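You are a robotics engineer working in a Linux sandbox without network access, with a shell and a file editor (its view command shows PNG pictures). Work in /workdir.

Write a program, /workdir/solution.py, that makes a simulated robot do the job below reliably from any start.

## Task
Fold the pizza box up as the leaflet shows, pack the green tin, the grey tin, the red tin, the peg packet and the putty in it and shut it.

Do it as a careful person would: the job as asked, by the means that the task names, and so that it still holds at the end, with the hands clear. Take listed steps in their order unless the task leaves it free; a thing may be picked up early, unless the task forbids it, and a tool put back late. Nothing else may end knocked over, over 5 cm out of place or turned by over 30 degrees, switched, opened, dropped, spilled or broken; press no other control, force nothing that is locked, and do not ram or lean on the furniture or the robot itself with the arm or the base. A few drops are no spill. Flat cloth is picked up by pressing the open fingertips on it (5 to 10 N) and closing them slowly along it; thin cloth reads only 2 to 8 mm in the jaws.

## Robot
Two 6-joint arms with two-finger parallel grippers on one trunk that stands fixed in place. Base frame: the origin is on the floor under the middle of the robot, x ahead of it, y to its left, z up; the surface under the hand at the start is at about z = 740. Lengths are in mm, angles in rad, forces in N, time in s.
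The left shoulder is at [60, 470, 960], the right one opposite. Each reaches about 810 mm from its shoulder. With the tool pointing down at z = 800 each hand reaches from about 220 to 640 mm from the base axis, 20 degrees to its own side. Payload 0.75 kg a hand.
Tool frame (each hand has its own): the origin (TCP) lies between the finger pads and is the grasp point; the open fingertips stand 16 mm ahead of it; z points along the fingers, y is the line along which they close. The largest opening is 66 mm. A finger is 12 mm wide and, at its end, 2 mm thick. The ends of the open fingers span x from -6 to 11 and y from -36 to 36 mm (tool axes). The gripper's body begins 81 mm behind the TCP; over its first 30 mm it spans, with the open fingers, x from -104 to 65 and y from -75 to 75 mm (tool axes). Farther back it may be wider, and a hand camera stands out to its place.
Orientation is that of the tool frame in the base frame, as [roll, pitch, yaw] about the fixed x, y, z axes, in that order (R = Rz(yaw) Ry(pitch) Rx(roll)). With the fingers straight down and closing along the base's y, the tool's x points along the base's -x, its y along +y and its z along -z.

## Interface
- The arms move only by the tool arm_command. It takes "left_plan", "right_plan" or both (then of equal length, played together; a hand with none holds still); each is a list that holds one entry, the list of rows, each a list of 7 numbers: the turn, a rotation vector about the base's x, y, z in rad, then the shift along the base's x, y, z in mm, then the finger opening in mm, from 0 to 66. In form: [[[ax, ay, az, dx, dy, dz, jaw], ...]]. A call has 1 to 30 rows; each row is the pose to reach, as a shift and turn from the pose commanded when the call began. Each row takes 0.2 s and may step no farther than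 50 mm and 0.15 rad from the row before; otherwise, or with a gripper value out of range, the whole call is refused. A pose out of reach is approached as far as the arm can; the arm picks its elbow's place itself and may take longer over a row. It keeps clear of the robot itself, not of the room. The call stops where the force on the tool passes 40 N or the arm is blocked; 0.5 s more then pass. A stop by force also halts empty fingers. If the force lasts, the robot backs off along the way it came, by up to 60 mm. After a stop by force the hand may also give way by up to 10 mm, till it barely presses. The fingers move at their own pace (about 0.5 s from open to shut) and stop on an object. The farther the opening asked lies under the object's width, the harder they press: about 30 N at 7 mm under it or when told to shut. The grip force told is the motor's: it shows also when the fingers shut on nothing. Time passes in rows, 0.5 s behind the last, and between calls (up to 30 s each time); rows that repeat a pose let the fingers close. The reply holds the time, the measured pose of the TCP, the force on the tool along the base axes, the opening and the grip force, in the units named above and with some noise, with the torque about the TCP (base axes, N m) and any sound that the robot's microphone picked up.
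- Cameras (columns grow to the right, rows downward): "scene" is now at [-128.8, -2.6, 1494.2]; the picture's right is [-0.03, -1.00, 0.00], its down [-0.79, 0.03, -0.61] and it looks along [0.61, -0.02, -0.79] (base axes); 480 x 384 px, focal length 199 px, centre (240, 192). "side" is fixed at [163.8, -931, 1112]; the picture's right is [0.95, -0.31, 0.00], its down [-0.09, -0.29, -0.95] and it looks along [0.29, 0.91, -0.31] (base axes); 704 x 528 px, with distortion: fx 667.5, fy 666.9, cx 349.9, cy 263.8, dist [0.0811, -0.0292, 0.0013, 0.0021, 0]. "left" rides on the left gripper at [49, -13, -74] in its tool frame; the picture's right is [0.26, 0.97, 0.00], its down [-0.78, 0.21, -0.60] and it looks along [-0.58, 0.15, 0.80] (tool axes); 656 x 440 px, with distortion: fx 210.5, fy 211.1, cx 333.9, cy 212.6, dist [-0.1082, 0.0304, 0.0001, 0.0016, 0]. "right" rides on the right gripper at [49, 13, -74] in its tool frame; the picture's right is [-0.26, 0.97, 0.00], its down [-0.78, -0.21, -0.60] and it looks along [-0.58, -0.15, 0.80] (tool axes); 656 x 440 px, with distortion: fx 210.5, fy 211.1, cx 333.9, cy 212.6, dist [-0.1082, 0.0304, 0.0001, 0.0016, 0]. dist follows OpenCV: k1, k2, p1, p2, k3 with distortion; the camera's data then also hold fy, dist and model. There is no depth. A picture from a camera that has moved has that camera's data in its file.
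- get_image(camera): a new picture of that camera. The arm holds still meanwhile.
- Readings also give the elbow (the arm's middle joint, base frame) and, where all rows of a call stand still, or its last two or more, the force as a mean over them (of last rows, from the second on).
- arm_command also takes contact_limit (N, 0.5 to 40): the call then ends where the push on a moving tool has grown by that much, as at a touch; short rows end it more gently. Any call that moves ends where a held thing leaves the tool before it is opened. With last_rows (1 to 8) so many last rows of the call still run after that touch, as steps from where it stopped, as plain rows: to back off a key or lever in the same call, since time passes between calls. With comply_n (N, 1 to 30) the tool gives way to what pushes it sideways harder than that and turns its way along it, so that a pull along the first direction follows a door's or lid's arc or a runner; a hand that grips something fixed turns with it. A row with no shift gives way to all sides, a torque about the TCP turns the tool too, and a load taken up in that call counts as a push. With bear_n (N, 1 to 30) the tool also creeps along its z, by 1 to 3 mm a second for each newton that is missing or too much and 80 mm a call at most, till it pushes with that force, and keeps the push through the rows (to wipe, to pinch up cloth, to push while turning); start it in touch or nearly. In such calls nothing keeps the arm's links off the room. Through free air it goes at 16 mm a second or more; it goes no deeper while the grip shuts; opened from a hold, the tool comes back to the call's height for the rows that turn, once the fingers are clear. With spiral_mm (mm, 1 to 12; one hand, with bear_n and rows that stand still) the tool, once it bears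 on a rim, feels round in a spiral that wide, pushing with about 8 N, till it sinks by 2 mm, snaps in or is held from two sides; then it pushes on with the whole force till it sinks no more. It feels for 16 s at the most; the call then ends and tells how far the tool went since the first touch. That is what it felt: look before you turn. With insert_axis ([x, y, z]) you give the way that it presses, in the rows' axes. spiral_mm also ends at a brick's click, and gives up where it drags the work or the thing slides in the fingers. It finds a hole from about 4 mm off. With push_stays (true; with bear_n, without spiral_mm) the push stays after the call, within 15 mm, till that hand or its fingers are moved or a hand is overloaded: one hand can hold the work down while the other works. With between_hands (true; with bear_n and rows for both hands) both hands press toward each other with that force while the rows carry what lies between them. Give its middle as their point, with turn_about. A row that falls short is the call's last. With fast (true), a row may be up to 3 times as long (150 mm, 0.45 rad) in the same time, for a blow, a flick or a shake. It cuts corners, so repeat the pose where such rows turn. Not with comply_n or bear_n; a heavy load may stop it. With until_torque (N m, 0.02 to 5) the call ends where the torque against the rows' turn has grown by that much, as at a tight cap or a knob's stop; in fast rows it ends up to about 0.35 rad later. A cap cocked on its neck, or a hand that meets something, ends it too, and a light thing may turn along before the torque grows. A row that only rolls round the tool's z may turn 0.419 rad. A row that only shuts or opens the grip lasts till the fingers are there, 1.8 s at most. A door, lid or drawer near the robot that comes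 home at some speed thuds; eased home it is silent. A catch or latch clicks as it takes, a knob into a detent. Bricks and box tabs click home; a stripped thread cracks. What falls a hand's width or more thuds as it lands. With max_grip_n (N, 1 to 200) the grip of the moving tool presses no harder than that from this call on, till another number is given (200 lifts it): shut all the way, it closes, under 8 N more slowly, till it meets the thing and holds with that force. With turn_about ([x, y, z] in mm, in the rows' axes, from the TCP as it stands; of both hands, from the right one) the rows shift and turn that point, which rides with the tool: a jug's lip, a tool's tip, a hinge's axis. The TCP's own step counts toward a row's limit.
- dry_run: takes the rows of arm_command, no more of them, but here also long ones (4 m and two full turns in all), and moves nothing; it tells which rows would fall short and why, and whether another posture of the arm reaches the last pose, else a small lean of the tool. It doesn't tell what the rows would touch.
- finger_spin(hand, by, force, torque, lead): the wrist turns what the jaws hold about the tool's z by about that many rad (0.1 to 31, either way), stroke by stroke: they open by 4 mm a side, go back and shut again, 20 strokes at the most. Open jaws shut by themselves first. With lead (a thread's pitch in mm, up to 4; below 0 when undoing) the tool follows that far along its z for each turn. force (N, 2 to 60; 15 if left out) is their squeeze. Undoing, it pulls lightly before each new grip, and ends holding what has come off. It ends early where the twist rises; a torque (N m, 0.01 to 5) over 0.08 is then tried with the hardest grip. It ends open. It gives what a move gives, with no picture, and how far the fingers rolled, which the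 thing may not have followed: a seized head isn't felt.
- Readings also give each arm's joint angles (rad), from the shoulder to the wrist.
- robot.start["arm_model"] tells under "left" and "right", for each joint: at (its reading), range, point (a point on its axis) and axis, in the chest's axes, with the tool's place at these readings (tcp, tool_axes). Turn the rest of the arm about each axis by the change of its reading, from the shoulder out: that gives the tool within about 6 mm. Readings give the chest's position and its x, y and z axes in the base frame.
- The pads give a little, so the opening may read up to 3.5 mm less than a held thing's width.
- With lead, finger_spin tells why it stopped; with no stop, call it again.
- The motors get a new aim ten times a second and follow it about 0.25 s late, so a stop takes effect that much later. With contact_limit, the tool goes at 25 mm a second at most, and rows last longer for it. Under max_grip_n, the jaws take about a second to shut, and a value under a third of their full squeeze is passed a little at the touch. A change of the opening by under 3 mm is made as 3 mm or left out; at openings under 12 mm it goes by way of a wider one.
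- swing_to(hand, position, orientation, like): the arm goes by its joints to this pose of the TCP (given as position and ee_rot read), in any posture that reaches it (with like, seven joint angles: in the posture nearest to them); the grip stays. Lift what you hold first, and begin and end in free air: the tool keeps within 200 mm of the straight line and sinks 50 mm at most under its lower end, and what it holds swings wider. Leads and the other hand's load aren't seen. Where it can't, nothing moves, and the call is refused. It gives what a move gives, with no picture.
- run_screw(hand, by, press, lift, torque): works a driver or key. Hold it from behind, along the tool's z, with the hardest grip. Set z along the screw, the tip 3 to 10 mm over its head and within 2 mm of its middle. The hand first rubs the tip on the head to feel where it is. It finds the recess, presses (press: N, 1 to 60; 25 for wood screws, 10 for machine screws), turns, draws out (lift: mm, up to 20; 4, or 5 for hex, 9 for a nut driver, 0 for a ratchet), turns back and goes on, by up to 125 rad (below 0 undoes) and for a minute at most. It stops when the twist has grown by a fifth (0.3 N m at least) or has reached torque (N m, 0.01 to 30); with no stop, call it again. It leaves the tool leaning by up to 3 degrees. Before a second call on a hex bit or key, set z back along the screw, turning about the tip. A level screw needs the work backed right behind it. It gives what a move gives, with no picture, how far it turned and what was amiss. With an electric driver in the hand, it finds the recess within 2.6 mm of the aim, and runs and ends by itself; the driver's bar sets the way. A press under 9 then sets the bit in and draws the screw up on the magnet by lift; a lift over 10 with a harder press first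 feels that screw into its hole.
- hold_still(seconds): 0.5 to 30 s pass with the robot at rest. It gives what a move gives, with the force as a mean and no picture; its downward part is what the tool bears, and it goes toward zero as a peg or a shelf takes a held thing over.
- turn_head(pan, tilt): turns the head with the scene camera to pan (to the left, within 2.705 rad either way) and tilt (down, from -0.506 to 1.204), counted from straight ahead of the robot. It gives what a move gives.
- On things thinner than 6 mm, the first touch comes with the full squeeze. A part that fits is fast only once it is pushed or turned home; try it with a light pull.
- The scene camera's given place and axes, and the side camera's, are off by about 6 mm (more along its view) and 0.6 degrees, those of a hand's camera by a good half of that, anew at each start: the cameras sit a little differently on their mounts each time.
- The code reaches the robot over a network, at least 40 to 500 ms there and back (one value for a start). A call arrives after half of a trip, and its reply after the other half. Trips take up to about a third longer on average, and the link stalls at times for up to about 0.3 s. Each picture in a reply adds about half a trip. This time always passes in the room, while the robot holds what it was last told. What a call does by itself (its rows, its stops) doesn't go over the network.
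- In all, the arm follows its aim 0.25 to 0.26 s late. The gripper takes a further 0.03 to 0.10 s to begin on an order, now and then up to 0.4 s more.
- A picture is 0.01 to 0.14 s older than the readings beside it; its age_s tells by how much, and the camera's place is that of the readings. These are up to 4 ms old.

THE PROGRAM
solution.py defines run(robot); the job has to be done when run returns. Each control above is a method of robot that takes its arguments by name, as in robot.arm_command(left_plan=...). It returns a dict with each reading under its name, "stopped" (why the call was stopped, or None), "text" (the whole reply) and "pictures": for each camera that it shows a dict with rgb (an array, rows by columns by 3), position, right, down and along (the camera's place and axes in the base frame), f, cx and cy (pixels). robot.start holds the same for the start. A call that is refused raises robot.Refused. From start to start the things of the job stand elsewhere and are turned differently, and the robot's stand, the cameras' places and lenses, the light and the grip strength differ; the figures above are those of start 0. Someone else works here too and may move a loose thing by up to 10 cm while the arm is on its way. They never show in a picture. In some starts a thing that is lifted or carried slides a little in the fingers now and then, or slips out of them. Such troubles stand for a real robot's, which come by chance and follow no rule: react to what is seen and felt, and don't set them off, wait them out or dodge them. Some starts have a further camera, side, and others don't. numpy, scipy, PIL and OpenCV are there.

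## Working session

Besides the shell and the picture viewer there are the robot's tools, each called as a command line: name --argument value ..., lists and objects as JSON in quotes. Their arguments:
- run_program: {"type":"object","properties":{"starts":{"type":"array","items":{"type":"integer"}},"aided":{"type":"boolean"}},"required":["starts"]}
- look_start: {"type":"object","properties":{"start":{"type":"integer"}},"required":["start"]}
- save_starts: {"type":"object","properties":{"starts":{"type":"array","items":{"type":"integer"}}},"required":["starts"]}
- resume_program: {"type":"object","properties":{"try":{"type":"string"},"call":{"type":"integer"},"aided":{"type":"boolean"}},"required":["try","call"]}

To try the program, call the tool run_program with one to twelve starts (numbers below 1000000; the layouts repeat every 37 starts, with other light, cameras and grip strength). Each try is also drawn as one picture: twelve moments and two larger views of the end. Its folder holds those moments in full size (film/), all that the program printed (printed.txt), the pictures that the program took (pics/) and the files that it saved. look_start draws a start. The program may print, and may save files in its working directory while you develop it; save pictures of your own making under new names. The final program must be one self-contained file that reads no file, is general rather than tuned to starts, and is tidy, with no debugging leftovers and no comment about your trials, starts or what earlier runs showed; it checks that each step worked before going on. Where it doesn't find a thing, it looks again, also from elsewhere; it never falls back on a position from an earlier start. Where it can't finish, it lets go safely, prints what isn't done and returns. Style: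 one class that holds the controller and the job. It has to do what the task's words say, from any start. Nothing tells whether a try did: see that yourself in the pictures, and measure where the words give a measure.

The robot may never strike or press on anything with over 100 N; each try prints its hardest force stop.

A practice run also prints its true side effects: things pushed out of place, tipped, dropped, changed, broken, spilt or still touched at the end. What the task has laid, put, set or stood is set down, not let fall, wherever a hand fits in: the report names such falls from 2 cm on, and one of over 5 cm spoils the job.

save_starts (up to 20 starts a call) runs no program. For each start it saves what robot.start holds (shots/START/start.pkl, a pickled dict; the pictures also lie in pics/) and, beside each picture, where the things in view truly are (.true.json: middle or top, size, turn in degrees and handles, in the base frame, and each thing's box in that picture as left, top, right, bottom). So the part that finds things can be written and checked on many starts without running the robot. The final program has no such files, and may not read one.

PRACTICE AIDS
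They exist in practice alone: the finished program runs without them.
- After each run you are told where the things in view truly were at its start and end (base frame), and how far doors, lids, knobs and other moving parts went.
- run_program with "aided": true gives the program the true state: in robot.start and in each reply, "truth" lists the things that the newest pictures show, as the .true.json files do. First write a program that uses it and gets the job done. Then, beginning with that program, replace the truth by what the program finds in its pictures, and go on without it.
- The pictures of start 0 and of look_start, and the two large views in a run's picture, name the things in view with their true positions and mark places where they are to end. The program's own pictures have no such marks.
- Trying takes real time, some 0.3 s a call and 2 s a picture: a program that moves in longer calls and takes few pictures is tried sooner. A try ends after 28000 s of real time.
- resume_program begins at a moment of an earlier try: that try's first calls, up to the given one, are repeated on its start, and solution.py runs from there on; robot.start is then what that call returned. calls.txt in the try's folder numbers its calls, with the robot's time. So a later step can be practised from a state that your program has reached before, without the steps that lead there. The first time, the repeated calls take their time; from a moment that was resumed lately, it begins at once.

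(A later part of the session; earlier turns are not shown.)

run_program --starts '[2001,2012,2023,2034,2045,2056,2067,2078,2089,2100,2111,2122]'

```text
start 2001: the program ran to its end; ended at 1041 s after 393 calls; force stops 0; side effects: none; picture: runs/093_start2001/film.png
truly, at the start (base frame, mm): pizza box middle [341.0, 61.0, 741.0], turned 157.0 degrees; green tin middle [546.0, 63.0, 752.0], turned 76.0 degrees; pizza box inside top [340.0, 59.0, 743.0], turned 157.0 degrees; grey tin middle [630.0, 233.0, 752.0], turned -35.0 degrees; red tin middle [460.0, 296.0, 752.0], turned 56.0 degrees; peg packet middle [526.0, -8.0, 749.0], turned -145.0 degrees; putty middle [527.0, -203.0, 750.0], turned 128.0 degrees; pizza box back wall middle [293.0, -53.0, 741.0], turned to -0.0 degrees (shut 90.0, open 0.0); pizza box left back ear middle [402.0, -98.0, 741.0], turned to 0.0 degrees (shut 90.0, open 0.0); pizza box lid middle [247.0, -162.0, 741.0], turned to 0.0 degrees (shut 90.0, open 0.0); pizza box left lid wing middle [346.0, -207.0, 741.0], turned to 0.0 degrees (shut 90.0, open 0.0); pizza box left side middle [450.0, 15.0, 741.0], turned to 0.0 degrees (shut 90.0, open 0.0); pizza box right back ear middle [185.0, -7.0, 741.0], turned to 0.0 degrees (shut 90.0, open 0.0); pizza box right lid wing middle [147.0, -123.0, 741.0], turned to 0.0 degrees (shut 90.0, open 0.0); pizza box lid flap middle [204.0, -266.0, 741.0], turned to 0.0 degrees (shut 90.0, open 0.0); pizza box wall top middle [400.0, 202.0, 741.0], turned to -0.0 degrees (shut 90.0, open 0.0)
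truly, at the end (base frame, mm): pizza box middle [340.0, -12.0, 741.0], turned 180.0 degrees; green tin middle [338.0, 30.0, 755.0], turned -134.0 degrees; pizza box inside top [340.0, -14.0, 743.0], turned 180.0 degrees; grey tin middle [396.0, 5.0, 755.0], turned -6.0 degrees; red tin middle [283.0, 6.0, 755.0], turned 57.0 degrees; peg packet middle [375.0, -52.0, 752.0], turned 91.0 degrees; putty middle [303.0, -54.0, 753.0], turned -90.0 degrees; pizza box wall top middle [340.0, 81.0, 795.0], turned to 87.8 degrees (shut 90.0, open 0.0); pizza box left front ear middle [402.0, 81.0, 768.0], turned to 89.6 degrees (shut 90.0, open 0.0); pizza box front wall middle [340.0, 85.0, 768.0], turned to 89.5 degrees (shut 90.0, open 0.0); pizza box inner wall middle [340.0, 77.0, 769.0], turned to 91.4 degrees (shut 90.0, open 0.0); pizza box lid flap middle [340.0, 73.0, 769.0], turned to 86.5 degrees (shut 90.0, open 0.0); pizza box right front ear middle [277.0, 81.0, 768.0], turned to 89.6 degrees (shut 90.0, open 0.0); pizza box lid middle [340.0, -19.0, 793.0], turned to 93.3 degrees (shut 90.0, open 0.0); pizza box left lid wing middle [427.0, -16.0, 772.0], turned to 89.2 degrees (shut 90.0, open 0.0); pizza box left side middle [431.0, -12.0, 768.0], turned to 89.6 degrees (shut 90.0, open 0.0)
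truly, parts that move: pizza box back wall turns from 90 (shut) to 0 (open) degrees: -0 at the start, -0.7 to 90.5 on the way, 87.7 at the end; pizza box left back ear turns from 90 (shut) to 0 (open) degrees: 0 at the start, -27.8 to 149.4 on the way, 89.5 at the end; pizza box lid turns from 90 (shut) to 0 (open) degrees: 0 at the start, -6.2 to 93.4 on the way, 93.3 at the end; pizza box left lid wing turns from 90 (shut) to 0 (open) degrees: 0 at the start, 0 to 152.4 on the way, 89.2 at the end; pizza box left side turns from 90 (shut) to 0 (open) degrees: 0 at the start, 0 to 146.3 on the way, 89.6 at the end; pizza box right back ear turns from 90 (shut) to 0 (open) degrees: 0 at the start, -24.1 to 149.2 on the way, 89.5 at the end; pizza box right lid wing turns from 90 (shut) to 0 (open) degrees: 0 at the start, 0 to 150.9 on the way, 89.9 at the end; pizza box lid flap turns from 90 (shut) to 0 (open) degrees: 0 at the start, -22 to 121.9 on the way, 86.5 at the end
Trouble with the near side: the fingertip slid off the near side
Trouble with the near side: the fingertip slid off the near side
Trouble with the front wall: the inner wall isn't between the fingers
The box is folded, packed and shut.

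start 2012: the program ran to its end; ended at 1042 s after 396 calls; force stops 0; side effects: none; picture: runs/093_start2012/film.png
truly, at the start (base frame, mm): pizza box middle [378.0, 170.0, 741.0], turned 163.0 degrees; green tin middle [574.0, 115.0, 752.0], turned 24.0 degrees; pizza box inside top [378.0, 169.0, 743.0], turned 163.0 degrees; grey tin middle [693.0, 249.0, 752.0], turned 9.0 degrees; red tin middle [511.0, -119.0, 752.0], turned 59.0 degrees; peg packet middle [537.0, -22.0, 749.0], turned 119.0 degrees; putty middle [579.0, -140.0, 750.0], turned -73.0 degrees; pizza box lid middle [306.0, -60.0, 741.0], turned to 0.0 degrees (shut 90.0, open 0.0); pizza box left lid wing middle [408.0, -96.0, 741.0], turned to 0.0 degrees (shut 90.0, open 0.0); pizza box lid flap middle [272.0, -168.0, 741.0], turned to 0.0 degrees (shut 90.0, open 0.0); pizza box back wall middle [341.0, 53.0, 741.0], turned to -0.0 degrees (shut 90.0, open 0.0); pizza box right side middle [266.0, 206.0, 741.0], turned to 0.0 degrees (shut 90.0, open 0.0); pizza box right lid wing middle [202.0, -31.0, 741.0], turned to 0.0 degrees (shut 90.0, open 0.0); pizza box left back ear middle [454.0, 18.0, 741.0], turned to 0.0 degrees (shut 90.0, open 0.0); pizza box right back ear middle [229.0, 89.0, 741.0], turned to 0.0 degrees (shut 90.0, open 0.0); pizza box front wall middle [415.0, 288.0, 741.0], turned to -0.0 degrees (shut 90.0, open 0.0)
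truly, at the end (base frame, mm): pizza box middle [345.0, -9.0, 741.0], turned -179.0 degrees; green tin middle [342.0, 34.0, 755.0], turned 117.0 degrees; pizza box inside top [345.0, -11.0, 743.0], turned -179.0 degrees; grey tin middle [288.0, 8.0, 755.0], turned -172.0 degrees; red tin middle [397.0, 10.0, 755.0], turned 29.0 degrees; peg packet middle [380.0, -48.0, 752.0], turned 90.0 degrees; putty middle [308.0, -53.0, 753.0], turned 90.0 degrees; pizza box wall top middle [344.0, 84.0, 795.0], turned to 88.2 degrees (shut 90.0, open 0.0); pizza box left front ear middle [406.0, 85.0, 768.0], turned to 89.6 degrees (shut 90.0, open 0.0); pizza box front wall middle [344.0, 88.0, 768.0], turned to 89.5 degrees (shut 90.0, open 0.0); pizza box inner wall middle [344.0, 80.0, 769.0], turned to 91.0 degrees (shut 90.0, open 0.0); pizza box lid flap middle [344.0, 76.0, 770.0], turned to 86.5 degrees (shut 90.0, open 0.0); pizza box right front ear middle [281.0, 83.0, 768.0], turned to 89.6 degrees (shut 90.0, open 0.0); pizza box lid middle [345.0, -16.0, 793.0], turned to 93.2 degrees (shut 90.0, open 0.0); pizza box left lid wing middle [432.0, -12.0, 772.0], turned to 89.2 degrees (shut 90.0, open 0.0); pizza box left side middle [436.0, -8.0, 768.0], turned to 89.6 degrees (shut 90.0, open 0.0)
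truly, parts that move: pizza box lid turns from 90 (shut) to 0 (open) degrees: 0 at the start, -6.9 to 93.4 on the way, 93.2 at the end; pizza box left lid wing turns from 90 (shut) to 0 (open) degrees: 0 at the start, 0 to 151.8 on the way, 89.2 at the end; pizza box lid flap turns from 90 (shut) to 0 (open) degrees: 0 at the start, -20.7 to 121.5 on the way, 86.5 at the end; pizza box back wall turns from 90 (shut) to 0 (open) degrees: -0 at the start, -1 to 90.5 on the way, 87.7 at the end; pizza box right side turns from 90 (shut) to 0 (open) degrees: 0 at the start, 0 to 144.9 on the way, 89.5 at the end; pizza box right lid wing turns from 90 (shut) to 0 (open) degrees: 0 at the start, 0 to 151.5 on the way, 89.8 at the end; pizza box left back ear turns from 90 (shut) to 0 (open) degrees: 0 at the start, -26.7 to 148.9 on the way, 89.5 at the end; pizza box right back ear turns from 90 (shut) to 0 (open) degrees: 0 at the start, -24.1 to 149.8 on the way, 89.5 at the end
Trouble with the near side: the near side stands at only 39 degrees
The box is folded, packed and shut.

start 2023: the program ran to its end; ended at 957 s after 396 calls; force stops 0; side effects: none; picture: runs/093_start2023/film.png
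truly, at the start (base frame, mm): pizza box middle [304.0, -4.0, 741.0], turned -164.0 degrees; green tin middle [485.0, 65.0, 752.0], turned 111.0 degrees; pizza box inside top [305.0, -6.0, 743.0], turned -164.0 degrees; grey tin middle [440.0, 197.0, 752.0], turned 180.0 degrees; red tin middle [525.0, -50.0, 752.0], turned 20.0 degrees; peg packet middle [540.0, -137.0, 749.0], turned 49.0 degrees; putty middle [549.0, -236.0, 750.0], turned 41.0 degrees; pizza box left front ear middle [384.0, 146.0, 741.0], turned to -0.0 degrees (shut 90.0, open 0.0); pizza box front wall middle [270.0, 114.0, 741.0], turned to -0.0 degrees (shut 90.0, open 0.0); pizza box wall top middle [262.0, 143.0, 741.0], turned to -0.0 degrees (shut 90.0, open 0.0); pizza box inner wall middle [254.0, 171.0, 741.0], turned to -0.0 degrees (shut 90.0, open 0.0); pizza box left side middle [418.0, 29.0, 741.0], turned to 0.0 degrees (shut 90.0, open 0.0); pizza box back wall middle [338.0, -123.0, 741.0], turned to -0.0 degrees (shut 90.0, open 0.0); pizza box right back ear middle [225.0, -155.0, 741.0], turned to 0.0 degrees (shut 90.0, open 0.0); small gun middle [345.0, 346.0, 747.0], turned -90.0 degrees; pizza box lid middle [371.0, -236.0, 741.0], turned to 0.0 degrees (shut 90.0, open 0.0)
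truly, at the end (base frame, mm): pizza box middle [343.0, -11.0, 741.0], turned -180.0 degrees; green tin middle [343.0, 30.0, 755.0], turned -130.0 degrees; pizza box inside top [343.0, -13.0, 743.0], turned -180.0 degrees; grey tin middle [290.0, 8.0, 755.0], turned 120.0 degrees; red tin middle [396.0, 8.0, 755.0], turned -10.0 degrees; peg packet middle [378.0, -52.0, 752.0], turned 90.0 degrees; putty middle [308.0, -55.0, 753.0], turned -90.0 degrees; pizza box wall top middle [342.0, 82.0, 795.0], turned to 87.3 degrees (shut 90.0, open 0.0); pizza box left front ear middle [405.0, 83.0, 768.0], turned to 89.6 degrees (shut 90.0, open 0.0); pizza box front wall middle [342.0, 86.0, 768.0], turned to 89.5 degrees (shut 90.0, open 0.0); pizza box lid flap middle [342.0, 74.0, 770.0], turned to 86.7 degrees (shut 90.0, open 0.0); pizza box inner wall middle [342.0, 79.0, 769.0], turned to 91.9 degrees (shut 90.0, open 0.0); pizza box lid middle [343.0, -18.0, 793.0], turned to 93.0 degrees (shut 90.0, open 0.0); pizza box left lid wing middle [430.0, -15.0, 772.0], turned to 89.5 degrees (shut 90.0, open 0.0); pizza box left side middle [434.0, -11.0, 768.0], turned to 89.6 degrees (shut 90.0, open 0.0); pizza box right lid wing middle [256.0, -15.0, 772.0], turned to 89.8 degrees (shut 90.0, open 0.0)
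truly, parts that move: pizza box left front ear turns from 90 (shut) to 0 (open) degrees: -0 at the start, -26.5 to 150 on the way, 89.6 at the end; pizza box front wall turns from 90 (shut) to 0 (open) degrees: -0 at the start, -0 to 90.5 on the way, 89.5 at the end; pizza box wall top turns from 90 (shut) to 0 (open) degrees: -0 at the start, -0 to 97 on the way, 87.3 at the end; pizza box inner wall turns from 90 (shut) to 0 (open) degrees: -0 at the start, -1.5 to 111.1 on the way, 91.9 at the end; pizza box left side turns from 90 (shut) to 0 (open) degrees: 0 at the start, 0 to 145.8 on the way, 89.6 at the end; pizza box back wall turns from 90 (shut) to 0 (open) degrees: -0 at the start, -0.8 to 90.5 on the way, 87.7 at the end; pizza box right back ear turns from 90 (shut) to 0 (open) degrees: 0 at the start, -24.4 to 149.7 on the way, 89.5 at the end; pizza box lid turns from 90 (shut) to 0 (open) degrees: 0 at the start, -6 to 93.1 on the way, 93 at the end
Trouble with the front wall: the inner wall isn't between the fingers
The box is folded, packed and shut.

start 2034: the program ran to its end; ended at 867 s after 358 calls; force stops 0; side effects: none; picture: runs/093_start2034/film.png
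truly, at the start (base frame, mm): pizza box middle [318.0, 94.0, 741.0], turned 174.0 degrees; green tin middle [541.0, 211.0, 752.0], turned 164.0 degrees; pizza box inside top [318.0, 93.0, 743.0], turned 174.0 degrees; grey tin middle [468.0, 278.0, 752.0], turned -170.0 degrees; red tin middle [598.0, 226.0, 752.0], turned 106.0 degrees; peg packet middle [548.0, -58.0, 749.0], turned -78.0 degrees; putty middle [526.0, -173.0, 750.0], turned 82.0 degrees; pizza box back wall middle [304.0, -28.0, 741.0], turned to -0.0 degrees (shut 90.0, open 0.0); pizza box left back ear middle [422.0, -40.0, 741.0], turned to 0.0 degrees (shut 90.0, open 0.0); pizza box lid middle [291.0, -145.0, 741.0], turned to 0.0 degrees (shut 90.0, open 0.0); pizza box left lid wing middle [398.0, -161.0, 741.0], turned to 0.0 degrees (shut 90.0, open 0.0); pizza box left side middle [435.0, 81.0, 741.0], turned to 0.0 degrees (shut 90.0, open 0.0); pizza box right back ear middle [187.0, -14.0, 741.0], turned to 0.0 degrees (shut 90.0, open 0.0); pizza box right lid wing middle [183.0, -137.0, 741.0], turned to 0.0 degrees (shut 90.0, open 0.0); pizza box front wall middle [331.0, 217.0, 741.0], turned to -0.0 degrees (shut 90.0, open 0.0); pizza box wall top middle [335.0, 247.0, 741.0], turned to -0.0 degrees (shut 90.0, open 0.0)
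truly, at the end (base frame, mm): pizza box middle [350.0, -8.0, 741.0], turned -179.0 degrees; green tin middle [347.0, 38.0, 755.0], turned -105.0 degrees; pizza box inside top [350.0, -10.0, 743.0], turned -179.0 degrees; grey tin middle [295.0, 8.0, 755.0], turned -168.0 degrees; red tin middle [401.0, 9.0, 755.0], turned 106.0 degrees; peg packet middle [388.0, -50.0, 752.0], turned -89.0 degrees; putty middle [315.0, -57.0, 753.0], turned -87.0 degrees; pizza box wall top middle [348.0, 85.0, 794.0], turned to 92.8 degrees (shut 90.0, open 0.0); pizza box left front ear middle [410.0, 87.0, 768.0], turned to 89.6 degrees (shut 90.0, open 0.0); pizza box lid flap middle [348.0, 77.0, 773.0], turned to 87.5 degrees (shut 90.0, open 0.0); pizza box front wall middle [348.0, 89.0, 768.0], turned to 89.5 degrees (shut 90.0, open 0.0); pizza box inner wall middle [348.0, 82.0, 768.0], turned to 86.4 degrees (shut 90.0, open 0.0); pizza box right front ear middle [285.0, 84.0, 768.0], turned to 89.6 degrees (shut 90.0, open 0.0); pizza box lid middle [350.0, -15.0, 795.0], turned to 92.1 degrees (shut 90.0, open 0.0); pizza box left lid wing middle [437.0, -10.0, 774.0], turned to 88.9 degrees (shut 90.0, open 0.0); pizza box left side middle [441.0, -6.0, 768.0], turned to 89.6 degrees (shut 90.0, open 0.0)
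truly, parts that move: pizza box back wall turns from 90 (shut) to 0 (open) degrees: -0 at the start, -1 to 90.5 on the way, 87.6 at the end; pizza box left back ear turns from 90 (shut) to 0 (open) degrees: 0 at the start, -25.1 to 150.4 on the way, 89.5 at the end; pizza box lid turns from 90 (shut) to 0 (open) degrees: 0 at the start, -3.6 to 92.1 on the way, 92.1 at the end; pizza box left lid wing turns from 90 (shut) to 0 (open) degrees: 0 at the start, 0 to 151.9 on the way, 88.9 at the end; pizza box left side turns from 90 (shut) to 0 (open) degrees: 0 at the start, 0 to 145.3 on the way, 89.6 at the end; pizza box right back ear turns from 90 (shut) to 0 (open) degrees: 0 at the start, -22.9 to 149.5 on the way, 89.5 at the end; pizza box right lid wing turns from 90 (shut) to 0 (open) degrees: 0 at the start, 0 to 151.2 on the way, 90.1 at the end; pizza box front wall turns from 90 (shut) to 0 (open) degrees: -0 at the start, -0 to 90.6 on the way, 89.5 at the end
The box is folded, packed and shut.

start 2045: the program ran to its end; ended at 914 s after 354 calls; force stops 0; side effects: none; picture: runs/093_start2045/film.png
truly, at the start (base frame, mm): pizza box middle [341.0, -76.0, 741.0], turned 166.0 degrees; green tin middle [652.0, 214.0, 752.0], turned -155.0 degrees; pizza box inside top [341.0, -77.0, 743.0], turned 166.0 degrees; grey tin middle [592.0, 51.0, 752.0], turned -16.0 degrees; red tin middle [582.0, -50.0, 752.0], turned -49.0 degrees; peg packet middle [588.0, -257.0, 749.0], turned 175.0 degrees; putty middle [493.0, -308.0, 750.0], turned -91.0 degrees; model hull middle [435.0, 630.0, 776.0], turned -90.0 degrees; mast tower middle [557.0, 680.0, 771.0], turned -90.0 degrees; bridge middle [557.0, 760.0, 759.0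], turned -90.0 degrees; pizza box back wall middle [311.0, -195.0, 741.0], turned to -0.0 degrees (shut 90.0, open 0.0); mast platform middle [557.0, 605.0, 750.0], turned -90.0 degrees; mast middle [557.0, 538.0, 761.0], turned -90.0 degrees; pizza box right back ear middle [196.0, -165.0, 741.0], turned to 0.0 degrees (shut 90.0, open 0.0); pizza box left back ear middle [425.0, -223.0, 741.0], turned to 0.0 degrees (shut 90.0, open 0.0); pizza box right side middle [227.0, -46.0, 741.0], turned to 0.0 degrees (shut 90.0, open 0.0)
truly, at the end (base frame, mm): pizza box middle [346.0, -11.0, 741.0], turned -180.0 degrees; green tin middle [400.0, 18.0, 755.0], turned -94.0 degrees; pizza box inside top [346.0, -13.0, 743.0], turned -180.0 degrees; grey tin middle [341.0, 32.0, 755.0], turned 45.0 degrees; red tin middle [290.0, 8.0, 755.0], turned 100.0 degrees; peg packet middle [384.0, -50.0, 752.0], turned -150.0 degrees; putty middle [306.0, -50.0, 753.0], turned 61.0 degrees; pizza box wall top middle [345.0, 82.0, 795.0], turned to 88.7 degrees (shut 90.0, open 0.0); pizza box left front ear middle [408.0, 83.0, 768.0], turned to 89.6 degrees (shut 90.0, open 0.0); pizza box front wall middle [345.0, 86.0, 768.0], turned to 89.5 degrees (shut 90.0, open 0.0); pizza box lid flap middle [345.0, 74.0, 770.0], turned to 86.8 degrees (shut 90.0, open 0.0); pizza box inner wall middle [345.0, 78.0, 769.0], turned to 90.5 degrees (shut 90.0, open 0.0); pizza box right front ear middle [283.0, 82.0, 768.0], turned to 89.6 degrees (shut 90.0, open 0.0); pizza box lid middle [346.0, -18.0, 793.0], turned to 93.0 degrees (shut 90.0, open 0.0); pizza box left lid wing middle [434.0, -14.0, 772.0], turned to 88.4 degrees (shut 90.0, open 0.0); pizza box left side middle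 [438.0, -10.0, 768.0], turned to 89.7 degrees (shut 90.0, open 0.0)
truly, parts that move: pizza box back wall turns from 90 (shut) to 0 (open) degrees: -0 at the start, -1.2 to 90.5 on the way, 87.6 at the end; pizza box right back ear turns from 90 (shut) to 0 (open) degrees: 0 at the start, -27.3 to 149.9 on the way, 89.5 at the end; pizza box left back ear turns from 90 (shut) to 0 (open) degrees: 0 at the start, -24.6 to 150.8 on the way, 89.5 at the end; pizza box right side turns from 90 (shut) to 0 (open) degrees: 0 at the start, 0 to 146 on the way, 90.3 at the end; pizza box front wall turns from 90 (shut) to 0 (open) degrees: -0 at the start, -0 to 90.5 on the way, 89.5 at the end; pizza box lid turns from 90 (shut) to 0 (open) degrees: 0 at the start, -8.2 to 93 on the way, 93 at the end; pizza box wall top turns from 90 (shut) to 0 (open) degrees: -0 at the start, -0 to 97.3 on the way, 88.7 at the end; pizza box inner wall turns from 90 (shut) to 0 (open) degrees: -0 at the start, -0 to 110.8 on the way, 90.5 at the end
The box is folded, packed and shut.

start 2056: the program ran to its end; ended at 956 s after 399 calls; force stops 0; side effects: none; picture: runs/093_start2056/film.png
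truly, at the start (base frame, mm): pizza box middle [297.0, -12.0, 741.0], turned 155.0 degrees; green tin middle [547.0, 21.0, 752.0], turned -94.0 degrees; pizza box inside top [297.0, -13.0, 743.0], turned 155.0 degrees; grey tin middle [473.0, 202.0, 752.0], turned 46.0 degrees; red tin middle [542.0, 115.0, 752.0], turned -64.0 degrees; peg packet middle [554.0, -109.0, 749.0], turned 75.0 degrees; putty middle [506.0, -202.0, 750.0], turned -62.0 degrees; pizza box inner wall middle [374.0, 154.0, 741.0], turned to -0.0 degrees (shut 90.0, open 0.0); pizza box wall top middle [361.0, 127.0, 741.0], turned to -0.0 degrees (shut 90.0, open 0.0); pizza box front wall middle [349.0, 100.0, 741.0], turned to -0.0 degrees (shut 90.0, open 0.0); pizza box left back ear middle [353.0, -173.0, 741.0], turned to 0.0 degrees (shut 90.0, open 0.0); pizza box right front ear middle [241.0, 149.0, 741.0], turned to -0.0 degrees (shut 90.0, open 0.0); small gun middle [395.0, 346.0, 747.0], turned -90.0 degrees; small gun middle [345.0, 346.0, 747.0], turned -90.0 degrees; pizza box left front ear middle [456.0, 50.0, 741.0], turned to -0.0 degrees (shut 90.0, open 0.0); small gun middle [445.0, 346.0, 747.0], turned -90.0 degrees
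truly, at the end (base frame, mm): pizza box middle [345.0, -8.0, 741.0], turned 180.0 degrees; green tin middle [344.0, 37.0, 755.0], turned 27.0 degrees; pizza box inside top [345.0, -9.0, 743.0], turned 180.0 degrees; grey tin middle [392.0, 11.0, 755.0], turned 45.0 degrees; red tin middle [296.0, 11.0, 755.0], turned -9.0 degrees; peg packet middle [379.0, -50.0, 752.0], turned 91.0 degrees; putty middle [309.0, -50.0, 753.0], turned 90.0 degrees; pizza box wall top middle [345.0, 86.0, 795.0], turned to 87.6 degrees (shut 90.0, open 0.0); pizza box left front ear middle [407.0, 86.0, 768.0], turned to 89.6 degrees (shut 90.0, open 0.0); pizza box lid flap middle [345.0, 78.0, 772.0], turned to 87.3 degrees (shut 90.0, open 0.0); pizza box front wall middle [345.0, 89.0, 768.0], turned to 89.5 degrees (shut 90.0, open 0.0); pizza box inner wall middle [345.0, 82.0, 769.0], turned to 91.6 degrees (shut 90.0, open 0.0); pizza box right front ear middle [283.0, 86.0, 768.0], turned to 89.6 degrees (shut 90.0, open 0.0); pizza box lid middle [345.0, -15.0, 794.0], turned to 92.5 degrees (shut 90.0, open 0.0); pizza box left lid wing middle [432.0, -12.0, 773.0], turned to 89.2 degrees (shut 90.0, open 0.0); pizza box left side middle [436.0, -8.0, 768.0], turned to 89.7 degrees (shut 90.0, open 0.0)
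truly, parts that move: pizza box inner wall turns from 90 (shut) to 0 (open) degrees: -0 at the start, -0 to 110.8 on the way, 91.6 at the end; pizza box wall top turns from 90 (shut) to 0 (open) degrees: -0 at the start, -0 to 94.3 on the way, 87.6 at the end; pizza box front wall turns from 90 (shut) to 0 (open) degrees: -0 at the start, -0 to 90.6 on the way, 89.5 at the end; pizza box left back ear turns from 90 (shut) to 0 (open) degrees: 0 at the start, -24.8 to 149.8 on the way, 89.5 at the end; pizza box right front ear turns from 90 (shut) to 0 (open) degrees: -0 at the start, -25.7 to 150 on the way, 89.6 at the end; pizza box left front ear turns from 90 (shut) to 0 (open) degrees: -0 at the start, -24.9 to 149.6 on the way, 89.6 at the end; pizza box left lid wing turns from 90 (shut) to 0 (open) degrees: 0 at the start, 0 to 151.9 on the way, 89.2 at the end; pizza box lid turns from 90 (shut) to 0 (open) degrees: 0 at the start, -6.3 to 92.5 on the way, 92.5 at the end
Trouble with laying the blank out: the peg packet slipped from the fingers
The box is folded, packed and shut.

start 2067: the program ran to its end; ended at 899 s after 365 calls; force stops 0; side effects: none; picture: runs/093_start2067/film.png
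truly, at the start (base frame, mm): pizza box middle [344.0, -15.0, 741.0], turned 144.0 degrees; green tin middle [510.0, 226.0, 752.0], turned -71.0 degrees; pizza box inside top [343.0, -16.0, 743.0], turned 144.0 degrees; grey tin middle [572.0, 192.0, 752.0], turned -11.0 degrees; red tin middle [495.0, 290.0, 752.0], turned -138.0 degrees; peg packet middle [576.0, -88.0, 749.0], turned 162.0 degrees; putty middle [522.0, -190.0, 750.0], turned 169.0 degrees; pizza box back wall middle [272.0, -115.0, 741.0], turned to -0.0 degrees (shut 90.0, open 0.0); pizza box left back ear middle [368.0, -183.0, 741.0], turned to 0.0 degrees (shut 90.0, open 0.0); pizza box left side middle [440.0, -84.0, 741.0], turned to 0.0 degrees (shut 90.0, open 0.0); pizza box lid middle [203.0, -211.0, 741.0], turned to 0.0 degrees (shut 90.0, open 0.0); pizza box left lid wing middle [289.0, -277.0, 741.0], turned to 0.0 degrees (shut 90.0, open 0.0); pizza box right back ear middle [177.0, -46.0, 741.0], turned to 0.0 degrees (shut 90.0, open 0.0); pizza box right front ear middle [320.0, 153.0, 741.0], turned to -0.0 degrees (shut 90.0, open 0.0); pizza box right side middle [248.0, 54.0, 741.0], turned to 0.0 degrees (shut 90.0, open 0.0); pizza box inner wall middle [451.0, 133.0, 741.0], turned to -0.0 degrees (shut 90.0, open 0.0)
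truly, at the end (base frame, mm): pizza box middle [343.0, -9.0, 741.0], turned 180.0 degrees; green tin middle [344.0, 34.0, 755.0], turned -101.0 degrees; pizza box inside top [343.0, -10.0, 743.0], turned 180.0 degrees; grey tin middle [396.0, 6.0, 755.0], turned -9.0 degrees; red tin middle [288.0, 10.0, 755.0], turned -138.0 degrees; peg packet middle [377.0, -51.0, 752.0], turned 91.0 degrees; putty middle [307.0, -53.0, 753.0], turned -90.0 degrees; pizza box wall top middle [343.0, 85.0, 794.0], turned to 93.4 degrees (shut 90.0, open 0.0); pizza box left front ear middle [405.0, 85.0, 768.0], turned to 89.6 degrees (shut 90.0, open 0.0); pizza box lid flap middle [343.0, 77.0, 772.0], turned to 87.2 degrees (shut 90.0, open 0.0); pizza box front wall middle [343.0, 88.0, 768.0], turned to 89.5 degrees (shut 90.0, open 0.0); pizza box inner wall middle [343.0, 81.0, 768.0], turned to 85.8 degrees (shut 90.0, open 0.0); pizza box right front ear middle [281.0, 85.0, 768.0], turned to 89.6 degrees (shut 90.0, open 0.0); pizza box lid middle [343.0, -16.0, 794.0], turned to 92.5 degrees (shut 90.0, open 0.0); pizza box left lid wing middle [431.0, -12.0, 773.0], turned to 88.7 degrees (shut 90.0, open 0.0); pizza box left side middle [435.0, -9.0, 768.0], turned to 90.0 degrees (shut 90.0, open 0.0)
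truly, parts that move: pizza box back wall turns from 90 (shut) to 0 (open) degrees: -0 at the start, -0.7 to 90.5 on the way, 87.6 at the end; pizza box left back ear turns from 90 (shut) to 0 (open) degrees: 0 at the start, -24.3 to 150.1 on the way, 89.5 at the end; pizza box left side turns from 90 (shut) to 0 (open) degrees: 0 at the start, 0 to 145 on the way, 90 at the end; pizza box lid turns from 90 (shut) to 0 (open) degrees: 0 at the start, -7.7 to 92.5 on the way, 92.5 at the end; pizza box left lid wing turns from 90 (shut) to 0 (open) degrees: 0 at the start, 0 to 153.2 on the way, 88.7 at the end; pizza box right back ear turns from 90 (shut) to 0 (open) degrees: 0 at the start, -29.3 to 149.3 on the way, 89.5 at the end; pizza box right front ear turns from 90 (shut) to 0 (open) degrees: -0 at the start, -29.3 to 149.8 on the way, 89.6 at the end; pizza box right side turns from 90 (shut) to 0 (open) degrees: 0 at the start, 0 to 147.2 on the way, 90 at the end
The box is folded, packed and shut.

start 2078: the program ran to its end; ended at 942 s after 379 calls; force stops 1, the hardest at 40 N; side effects: none; picture: runs/093_start2078/film.png
truly, at the start (base frame, mm): pizza box middle [298.0, -21.0, 741.0], turned 171.0 degrees; green tin middle [472.0, -10.0, 752.0], turned -117.0 degrees; pizza box inside top [298.0, -23.0, 743.0], turned 171.0 degrees; grey tin middle [556.0, 36.0, 752.0], turned -68.0 degrees; red tin middle [474.0, 190.0, 752.0], turned 87.0 degrees; peg packet middle [482.0, -193.0, 749.0], turned 100.0 degrees; putty middle [564.0, -38.0, 750.0], turned 95.0 degrees; pizza box wall top middle [323.0, 130.0, 741.0], turned to -0.0 degrees (shut 90.0, open 0.0); pizza box front wall middle [318.0, 101.0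, 741.0], turned to -0.0 degrees (shut 90.0, open 0.0); pizza box inner wall middle [327.0, 159.0, 741.0], turned to -0.0 degrees (shut 90.0, open 0.0); pizza box left front ear middle [434.0, 81.0, 741.0], turned to -0.0 degrees (shut 90.0, open 0.0); pizza box right front ear middle [201.0, 119.0, 741.0], turned to -0.0 degrees (shut 90.0, open 0.0); pizza box left side middle [415.0, -40.0, 741.0], turned to 0.0 degrees (shut 90.0, open 0.0); pizza box back wall middle [278.0, -143.0, 741.0], turned to -0.0 degrees (shut 90.0, open 0.0); pizza box left back ear middle [395.0, -161.0, 741.0], turned to 0.0 degrees (shut 90.0, open 0.0); small gun middle [345.0, 346.0, 747.0], turned -90.0 degrees
truly, at the end (base frame, mm): pizza box middle [344.0, -9.0, 741.0], turned -180.0 degrees; green tin middle [341.0, 35.0, 755.0], turned -117.0 degrees; pizza box inside top [344.0, -11.0, 743.0], turned -180.0 degrees; grey tin middle [398.0, 8.0, 755.0], turned -37.0 degrees; red tin middle [291.0, 10.0, 755.0], turned 27.0 degrees; peg packet middle [379.0, -47.0, 752.0], turned 90.0 degrees; putty middle [307.0, -51.0, 753.0], turned -89.0 degrees; pizza box wall top middle [343.0, 84.0, 795.0], turned to 88.5 degrees (shut 90.0, open 0.0); pizza box left front ear middle [406.0, 85.0, 768.0], turned to 89.6 degrees (shut 90.0, open 0.0); pizza box front wall middle [343.0, 88.0, 768.0], turned to 89.5 degrees (shut 90.0, open 0.0); pizza box inner wall middle [343.0, 81.0, 769.0], turned to 90.7 degrees (shut 90.0, open 0.0); pizza box lid flap middle [343.0, 76.0, 769.0], turned to 86.5 degrees (shut 90.0, open 0.0); pizza box lid middle [344.0, -16.0, 793.0], turned to 93.3 degrees (shut 90.0, open 0.0); pizza box left lid wing middle [431.0, -13.0, 772.0], turned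 to 89.2 degrees (shut 90.0, open 0.0); pizza box left side middle [435.0, -9.0, 768.0], turned to 89.7 degrees (shut 90.0, open 0.0); pizza box right lid wing middle [256.0, -13.0, 772.0], turned to 89.2 degrees (shut 90.0, open 0.0)
truly, parts that move: pizza box wall top turns from 90 (shut) to 0 (open) degrees: -0 at the start, -0 to 96.7 on the way, 88.5 at the end; pizza box front wall turns from 90 (shut) to 0 (open) degrees: -0 at the start, -0 to 90.5 on the way, 89.5 at the end; pizza box inner wall turns from 90 (shut) to 0 (open) degrees: -0 at the start, -0 to 110.8 on the way, 90.7 at the end; pizza box left front ear turns from 90 (shut) to 0 (open) degrees: -0 at the start, -24.4 to 149.5 on the way, 89.6 at the end; pizza box right front ear turns from 90 (shut) to 0 (open) degrees: -0 at the start, -25.9 to 150 on the way, 89.6 at the end; pizza box left side turns from 90 (shut) to 0 (open) degrees: 0 at the start, 0 to 145.1 on the way, 89.7 at the end; pizza box back wall turns from 90 (shut) to 0 (open) degrees: -0 at the start, -0.5 to 90.5 on the way, 87.7 at the end; pizza box left back ear turns from 90 (shut) to 0 (open) degrees: 0 at the start, -24.3 to 150.2 on the way, 89.5 at the end
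The box is folded, packed and shut.

start 2089: the program ran to its end; ended at 977 s after 374 calls; force stops 0; side effects: none; picture: runs/093_start2089/film.png
truly, at the start (base frame, mm): pizza box middle [358.0, -39.0, 741.0], turned -179.0 degrees; green tin middle [574.0, 63.0, 752.0], turned 6.0 degrees; pizza box inside top [358.0, -41.0, 743.0], turned -179.0 degrees; grey tin middle [562.0, -160.0, 752.0], turned 89.0 degrees; red tin middle [600.0, 165.0, 752.0], turned 110.0 degrees; peg packet middle [591.0, -54.0, 749.0], turned -96.0 degrees; putty middle [576.0, -321.0, 750.0], turned 152.0 degrees; pizza box back wall middle [361.0, -163.0, 741.0], turned to -0.0 degrees (shut 90.0, open 0.0); pizza box lid middle [364.0, -281.0, 741.0], turned to 0.0 degrees (shut 90.0, open 0.0); pizza box front wall middle [355.0, 84.0, 741.0], turned to -0.0 degrees (shut 90.0, open 0.0); pizza box wall top middle [354.0, 114.0, 741.0], turned to -0.0 degrees (shut 90.0, open 0.0); pizza box inner wall middle [353.0, 143.0, 741.0], turned to -0.0 degrees (shut 90.0, open 0.0); pizza box right lid wing middle [256.0, -287.0, 741.0], turned to 0.0 degrees (shut 90.0, open 0.0); pizza box right back ear middle [243.0, -165.0, 741.0], turned to 0.0 degrees (shut 90.0, open 0.0); pizza box left lid wing middle [472.0, -281.0, 741.0], turned to 0.0 degrees (shut 90.0, open 0.0); pizza box right front ear middle [237.0, 80.0, 741.0], turned to -0.0 degrees (shut 90.0, open 0.0)
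truly, at the end (base frame, mm): pizza box middle [345.0, -11.0, 741.0], turned -179.0 degrees; green tin middle [396.0, 18.0, 755.0], turned 67.0 degrees; pizza box inside top [345.0, -13.0, 743.0], turned -179.0 degrees; grey tin middle [338.0, 31.0, 755.0], turned 90.0 degrees; red tin middle [290.0, 5.0, 755.0], turned -39.0 degrees; peg packet middle [382.0, -52.0, 752.0], turned -89.0 degrees; putty middle [313.0, -54.0, 753.0], turned -149.0 degrees; pizza box wall top middle [343.0, 82.0, 795.0], turned to 88.4 degrees (shut 90.0, open 0.0); pizza box left front ear middle [405.0, 83.0, 768.0], turned to 89.6 degrees (shut 90.0, open 0.0); pizza box front wall middle [343.0, 85.0, 768.0], turned to 89.5 degrees (shut 90.0, open 0.0); pizza box inner wall middle [343.0, 78.0, 769.0], turned to 90.8 degrees (shut 90.0, open 0.0); pizza box lid flap middle [343.0, 74.0, 770.0], turned to 86.6 degrees (shut 90.0, open 0.0); pizza box right front ear middle [280.0, 81.0, 768.0], turned to 89.6 degrees (shut 90.0, open 0.0); pizza box lid middle [345.0, -19.0, 793.0], turned to 93.2 degrees (shut 90.0, open 0.0); pizza box left lid wing middle [432.0, -14.0, 772.0], turned to 88.6 degrees (shut 90.0, open 0.0); pizza box left side middle [436.0, -10.0, 768.0], turned to 89.8 degrees (shut 90.0, open 0.0)
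truly, parts that move: pizza box back wall turns from 90 (shut) to 0 (open) degrees: -0 at the start, -0.9 to 90.5 on the way, 87.7 at the end; pizza box lid turns from 90 (shut) to 0 (open) degrees: 0 at the start, -7.7 to 93.2 on the way, 93.2 at the end; pizza box front wall turns from 90 (shut) to 0 (open) degrees: -0 at the start, -0 to 90.6 on the way, 89.5 at the end; pizza box wall top turns from 90 (shut) to 0 (open) degrees: -0 at the start, -0 to 97 on the way, 88.4 at the end; pizza box inner wall turns from 90 (shut) to 0 (open) degrees: -0 at the start, -1.6 to 111.1 on the way, 90.8 at the end; pizza box right lid wing turns from 90 (shut) to 0 (open) degrees: 0 at the start, 0 to 151.4 on the way, 89.9 at the end; pizza box right back ear turns from 90 (shut) to 0 (open) degrees: 0 at the start, -21.4 to 149.6 on the way, 89.5 at the end; pizza box left lid wing turns from 90 (shut) to 0 (open) degrees: 0 at the start, -0.2 to 151.6 on the way, 88.6 at the end
Trouble with the near side: the fingertip slid off the near side
Trouble with the front wall: the inner wall isn't between the fingers
Trouble with packing the putty: the putty slipped from the fingers
The box is folded, packed and shut.

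start 2100: the program ran to its end; ended at 992 s after 363 calls; force stops 0; side effects: none; picture: runs/093_start2100/film.png
truly, at the start (base frame, mm): pizza box middle [346.0, 41.0, 741.0], turned 177.0 degrees; green tin middle [547.0, 24.0, 752.0], turned 42.0 degrees; pizza box inside top [346.0, 39.0, 743.0], turned 177.0 degrees; grey tin middle [591.0, 222.0, 752.0], turned 141.0 degrees; red tin middle [552.0, -46.0, 752.0], turned -90.0 degrees; peg packet middle [567.0, -105.0, 749.0], turned -176.0 degrees; putty middle [520.0, -237.0, 750.0], turned 56.0 degrees; pizza box lid middle [334.0, -200.0, 741.0], turned to 0.0 degrees (shut 90.0, open 0.0); pizza box left lid wing middle [441.0, -209.0, 741.0], turned to 0.0 degrees (shut 90.0, open 0.0); pizza box back wall middle [340.0, -82.0, 741.0], turned to -0.0 degrees (shut 90.0, open 0.0); pizza box left back ear middle [458.0, -87.0, 741.0], turned to 0.0 degrees (shut 90.0, open 0.0); pizza box lid flap middle [328.0, -313.0, 741.0], turned to 0.0 degrees (shut 90.0, open 0.0); pizza box right lid wing middle [226.0, -198.0, 741.0], turned to 0.0 degrees (shut 90.0, open 0.0); pizza box right back ear middle [222.0, -75.0, 741.0], turned to 0.0 degrees (shut 90.0, open 0.0); pizza box front wall middle [353.0, 164.0, 741.0], turned to -0.0 degrees (shut 90.0, open 0.0); pizza box wall top middle [354.0, 194.0, 741.0], turned to -0.0 degrees (shut 90.0, open 0.0)
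truly, at the end (base frame, mm): pizza box middle [347.0, -12.0, 741.0], turned -179.0 degrees; green tin middle [348.0, 30.0, 755.0], turned 133.0 degrees; pizza box inside top [347.0, -14.0, 743.0], turned -179.0 degrees; grey tin middle [399.0, 6.0, 755.0], turned 141.0 degrees; red tin middle [295.0, 6.0, 755.0], turned 30.0 degrees; peg packet middle [383.0, -47.0, 752.0], turned 90.0 degrees; putty middle [312.0, -54.0, 753.0], turned -89.0 degrees; pizza box wall top middle [346.0, 81.0, 795.0], turned to 86.8 degrees (shut 90.0, open 0.0); pizza box left front ear middle [408.0, 82.0, 768.0], turned to 89.6 degrees (shut 90.0, open 0.0); pizza box lid flap middle [346.0, 73.0, 772.0], turned to 87.2 degrees (shut 90.0, open 0.0); pizza box front wall middle [346.0, 84.0, 768.0], turned to 89.5 degrees (shut 90.0, open 0.0); pizza box inner wall middle [346.0, 77.0, 769.0], turned to 92.4 degrees (shut 90.0, open 0.0); pizza box right front ear middle [284.0, 80.0, 768.0], turned to 89.6 degrees (shut 90.0, open 0.0); pizza box lid middle [347.0, -20.0, 794.0], turned to 92.5 degrees (shut 90.0, open 0.0); pizza box left lid wing middle [434.0, -15.0, 773.0], turned to 89.4 degrees (shut 90.0, open 0.0); pizza box left side middle [439.0, -11.0, 768.0], turned to 89.8 degrees (shut 90.0, open 0.0)
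truly, parts that move: pizza box lid turns from 90 (shut) to 0 (open) degrees: 0 at the start, -3.5 to 92.5 on the way, 92.5 at the end; pizza box left lid wing turns from 90 (shut) to 0 (open) degrees: 0 at the start, 0 to 152.7 on the way, 89.4 at the end; pizza box back wall turns from 90 (shut) to 0 (open) degrees: -0 at the start, -0.4 to 90.5 on the way, 87.6 at the end; pizza box left back ear turns from 90 (shut) to 0 (open) degrees: 0 at the start, -24.5 to 150.5 on the way, 89.5 at the end; pizza box lid flap turns from 90 (shut) to 0 (open) degrees: 0 at the start, -21.3 to 125.5 on the way, 87.2 at the end; pizza box right lid wing turns from 90 (shut) to 0 (open) degrees: 0 at the start, 0 to 151.5 on the way, 90.3 at the end; pizza box right back ear turns from 90 (shut) to 0 (open) degrees: 0 at the start, -21.5 to 149.7 on the way, 89.5 at the end; pizza box front wall turns from 90 (shut) to 0 (open) degrees: -0 at the start, -0 to 90.6 on the way, 89.5 at the end
The box is folded, packed and shut.

start 2111: the program ran to its end; ended at 859 s after 324 calls; force stops 0; side effects: none; picture: runs/093_start2111/film.png
truly, at the start (base frame, mm): pizza box middle [361.0, -26.0, 741.0], turned -178.0 degrees; green tin middle [562.0, 15.0, 752.0], turned 104.0 degrees; pizza box inside top [361.0, -28.0, 743.0], turned -178.0 degrees; grey tin middle [579.0, 99.0, 752.0], turned 154.0 degrees; red tin middle [635.0, 72.0, 752.0], turned 96.0 degrees; peg packet middle [601.0, -87.0, 749.0], turned 168.0 degrees; putty middle [592.0, -184.0, 750.0], turned 64.0 degrees; pizza box back wall middle [366.0, -149.0, 741.0], turned to -0.0 degrees (shut 90.0, open 0.0); pizza box right back ear middle [248.0, -153.0, 741.0], turned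 to 0.0 degrees (shut 90.0, open 0.0); pizza box right side middle [243.0, -31.0, 741.0], turned to 0.0 degrees (shut 90.0, open 0.0); pizza box lid middle [371.0, -267.0, 741.0], turned to 0.0 degrees (shut 90.0, open 0.0); pizza box left back ear middle [484.0, -144.0, 741.0], turned to 0.0 degrees (shut 90.0, open 0.0); pizza box right lid wing middle [263.0, -275.0, 741.0], turned to 0.0 degrees (shut 90.0, open 0.0); pizza box right front ear middle [238.0, 92.0, 741.0], turned to -0.0 degrees (shut 90.0, open 0.0); pizza box left side middle [479.0, -21.0, 741.0], turned to 0.0 degrees (shut 90.0, open 0.0); pizza box left lid wing middle [479.0, -266.0, 741.0], turned to 0.0 degrees (shut 90.0, open 0.0)
truly, at the end (base frame, mm): pizza box middle [342.0, -8.0, 741.0], turned -180.0 degrees; green tin middle [340.0, 37.0, 755.0], turned 165.0 degrees; pizza box inside top [342.0, -9.0, 743.0], turned -180.0 degrees; grey tin middle [394.0, 23.0, 755.0], turned -176.0 degrees; red tin middle [287.0, 11.0, 755.0], turned 65.0 degrees; peg packet middle [374.0, -48.0, 752.0], turned 121.0 degrees; putty middle [304.0, -49.0, 753.0], turned -149.0 degrees; pizza box wall top middle [341.0, 86.0, 795.0], turned to 90.2 degrees (shut 90.0, open 0.0); pizza box left front ear middle [404.0, 86.0, 768.0], turned to 89.6 degrees (shut 90.0, open 0.0); pizza box front wall middle [341.0, 89.0, 768.0], turned to 89.5 degrees (shut 90.0, open 0.0); pizza box lid flap middle [341.0, 77.0, 771.0], turned to 87.0 degrees (shut 90.0, open 0.0); pizza box inner wall middle [341.0, 82.0, 768.0], turned to 89.0 degrees (shut 90.0, open 0.0); pizza box right front ear middle [279.0, 85.0, 768.0], turned to 89.6 degrees (shut 90.0, open 0.0); pizza box lid middle [342.0, -15.0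, 794.0], turned to 92.7 degrees (shut 90.0, open 0.0); pizza box left lid wing middle [429.0, -11.0, 773.0], turned to 89.0 degrees (shut 90.0, open 0.0); pizza box left side middle [433.0, -8.0, 768.0], turned to 89.7 degrees (shut 90.0, open 0.0)
truly, parts that move: pizza box back wall turns from 90 (shut) to 0 (open) degrees: -0 at the start, -0.8 to 90.5 on the way, 87.6 at the end; pizza box right back ear turns from 90 (shut) to 0 (open) degrees: 0 at the start, -24 to 149.6 on the way, 89.5 at the end; pizza box right side turns from 90 (shut) to 0 (open) degrees: 0 at the start, 0 to 144.9 on the way, 89.6 at the end; pizza box lid turns from 90 (shut) to 0 (open) degrees: 0 at the start, -4.1 to 92.7 on the way, 92.7 at the end; pizza box left back ear turns from 90 (shut) to 0 (open) degrees: 0 at the start, -21.4 to 150.2 on the way, 89.5 at the end; pizza box right lid wing turns from 90 (shut) to 0 (open) degrees: 0 at the start, 0 to 149.1 on the way, 88.8 at the end; pizza box right front ear turns from 90 (shut) to 0 (open) degrees: -0 at the start, -24.1 to 150 on the way, 89.6 at the end; pizza box left side turns from 90 (shut) to 0 (open) degrees: 0 at the start, 0 to 144 on the way, 89.7 at the end
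The box is folded, packed and shut.

start 2122: the program ran to its end; ended at 1115 s after 388 calls; force stops 0; side effects: none; picture: runs/093_start2122/film.png
truly, at the start (base frame, mm): pizza box middle [297.0, 11.0, 741.0], turned -175.0 degrees; green tin middle [621.0, 206.0, 752.0], turned 0.0 degrees; pizza box inside top [297.0, 9.0, 743.0], turned -175.0 degrees; grey tin middle [487.0, 29.0, 752.0], turned 130.0 degrees; red tin middle [533.0, -41.0, 752.0], turned -178.0 degrees; peg packet middle [551.0, -118.0, 749.0], turned 86.0 degrees; putty middle [557.0, -326.0, 750.0], turned -64.0 degrees; pizza box left front ear middle [405.0, 142.0, 741.0], turned to -0.0 degrees (shut 90.0, open 0.0); pizza box wall top middle [285.0, 163.0, 741.0], turned to -0.0 degrees (shut 90.0, open 0.0); pizza box inner wall middle [282.0, 192.0, 741.0], turned to -0.0 degrees (shut 90.0, open 0.0); pizza box front wall middle [287.0, 133.0, 741.0], turned to -0.0 degrees (shut 90.0, open 0.0); small gun middle [395.0, 346.0, 747.0], turned -90.0 degrees; small gun middle [345.0, 346.0, 747.0], turned -90.0 degrees; pizza box left side middle [415.0, 20.0, 741.0], turned to 0.0 degrees (shut 90.0, open 0.0); small gun middle [445.0, 346.0, 747.0], turned -90.0 degrees; pizza box back wall middle [307.0, -112.0, 741.0], turned to -0.0 degrees (shut 90.0, open 0.0)
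truly, at the end (base frame, mm): pizza box middle [345.0, -12.0, 741.0], turned -180.0 degrees; green tin middle [343.0, 30.0, 755.0], turned 121.0 degrees; pizza box inside top [345.0, -14.0, 743.0], turned -180.0 degrees; grey tin middle [289.0, 6.0, 755.0], turned 70.0 degrees; red tin middle [398.0, 7.0, 755.0], turned 153.0 degrees; peg packet middle [378.0, -52.0, 752.0], turned 89.0 degrees; putty middle [309.0, -53.0, 753.0], turned 90.0 degrees; pizza box wall top middle [345.0, 81.0, 795.0], turned to 87.3 degrees (shut 90.0, open 0.0); pizza box left front ear middle [407.0, 81.0, 768.0], turned to 89.6 degrees (shut 90.0, open 0.0); pizza box front wall middle [345.0, 85.0, 768.0], turned to 89.5 degrees (shut 90.0, open 0.0); pizza box inner wall middle [345.0, 77.0, 769.0], turned to 91.9 degrees (shut 90.0, open 0.0); pizza box lid flap middle [345.0, 73.0, 770.0], turned to 86.6 degrees (shut 90.0, open 0.0); pizza box lid middle [345.0, -19.0, 793.0], turned to 93.2 degrees (shut 90.0, open 0.0); pizza box left lid wing middle [432.0, -16.0, 772.0], turned to 89.0 degrees (shut 90.0, open 0.0); pizza box left side middle [437.0, -12.0, 768.0], turned to 89.6 degrees (shut 90.0, open 0.0); pizza box right lid wing middle [257.0, -16.0, 772.0], turned to 88.7 degrees (shut 90.0, open 0.0)
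truly, parts that move: pizza box left front ear turns from 90 (shut) to 0 (open) degrees: -0 at the start, -21.8 to 150.1 on the way, 89.6 at the end; pizza box wall top turns from 90 (shut) to 0 (open) degrees: -0 at the start, -0 to 97.1 on the way, 87.3 at the end; pizza box inner wall turns from 90 (shut) to 0 (open) degrees: -0 at the start, -1.6 to 110.1 on the way, 91.9 at the end; pizza box front wall turns from 90 (shut) to 0 (open) degrees: -0 at the start, -0 to 90.6 on the way, 89.5 at the end; pizza box left side turns from 90 (shut) to 0 (open) degrees: 0 at the start, 0 to 144.1 on the way, 89.6 at the end; pizza box back wall turns from 90 (shut) to 0 (open) degrees: -0 at the start, -1 to 90.5 on the way, 87.6 at the end; pizza box lid turns from 90 (shut) to 0 (open) degrees: 0 at the start, -4.8 to 93.2 on the way, 93.2 at the end; pizza box right lid wing turns from 90 (shut) to 0 (open) degrees: 0 at the start, 0 to 150.2 on the way, 88.7 at the end
Trouble with the front wall: the inner wall isn't between the fingers
The box is folded, packed and shut.
```

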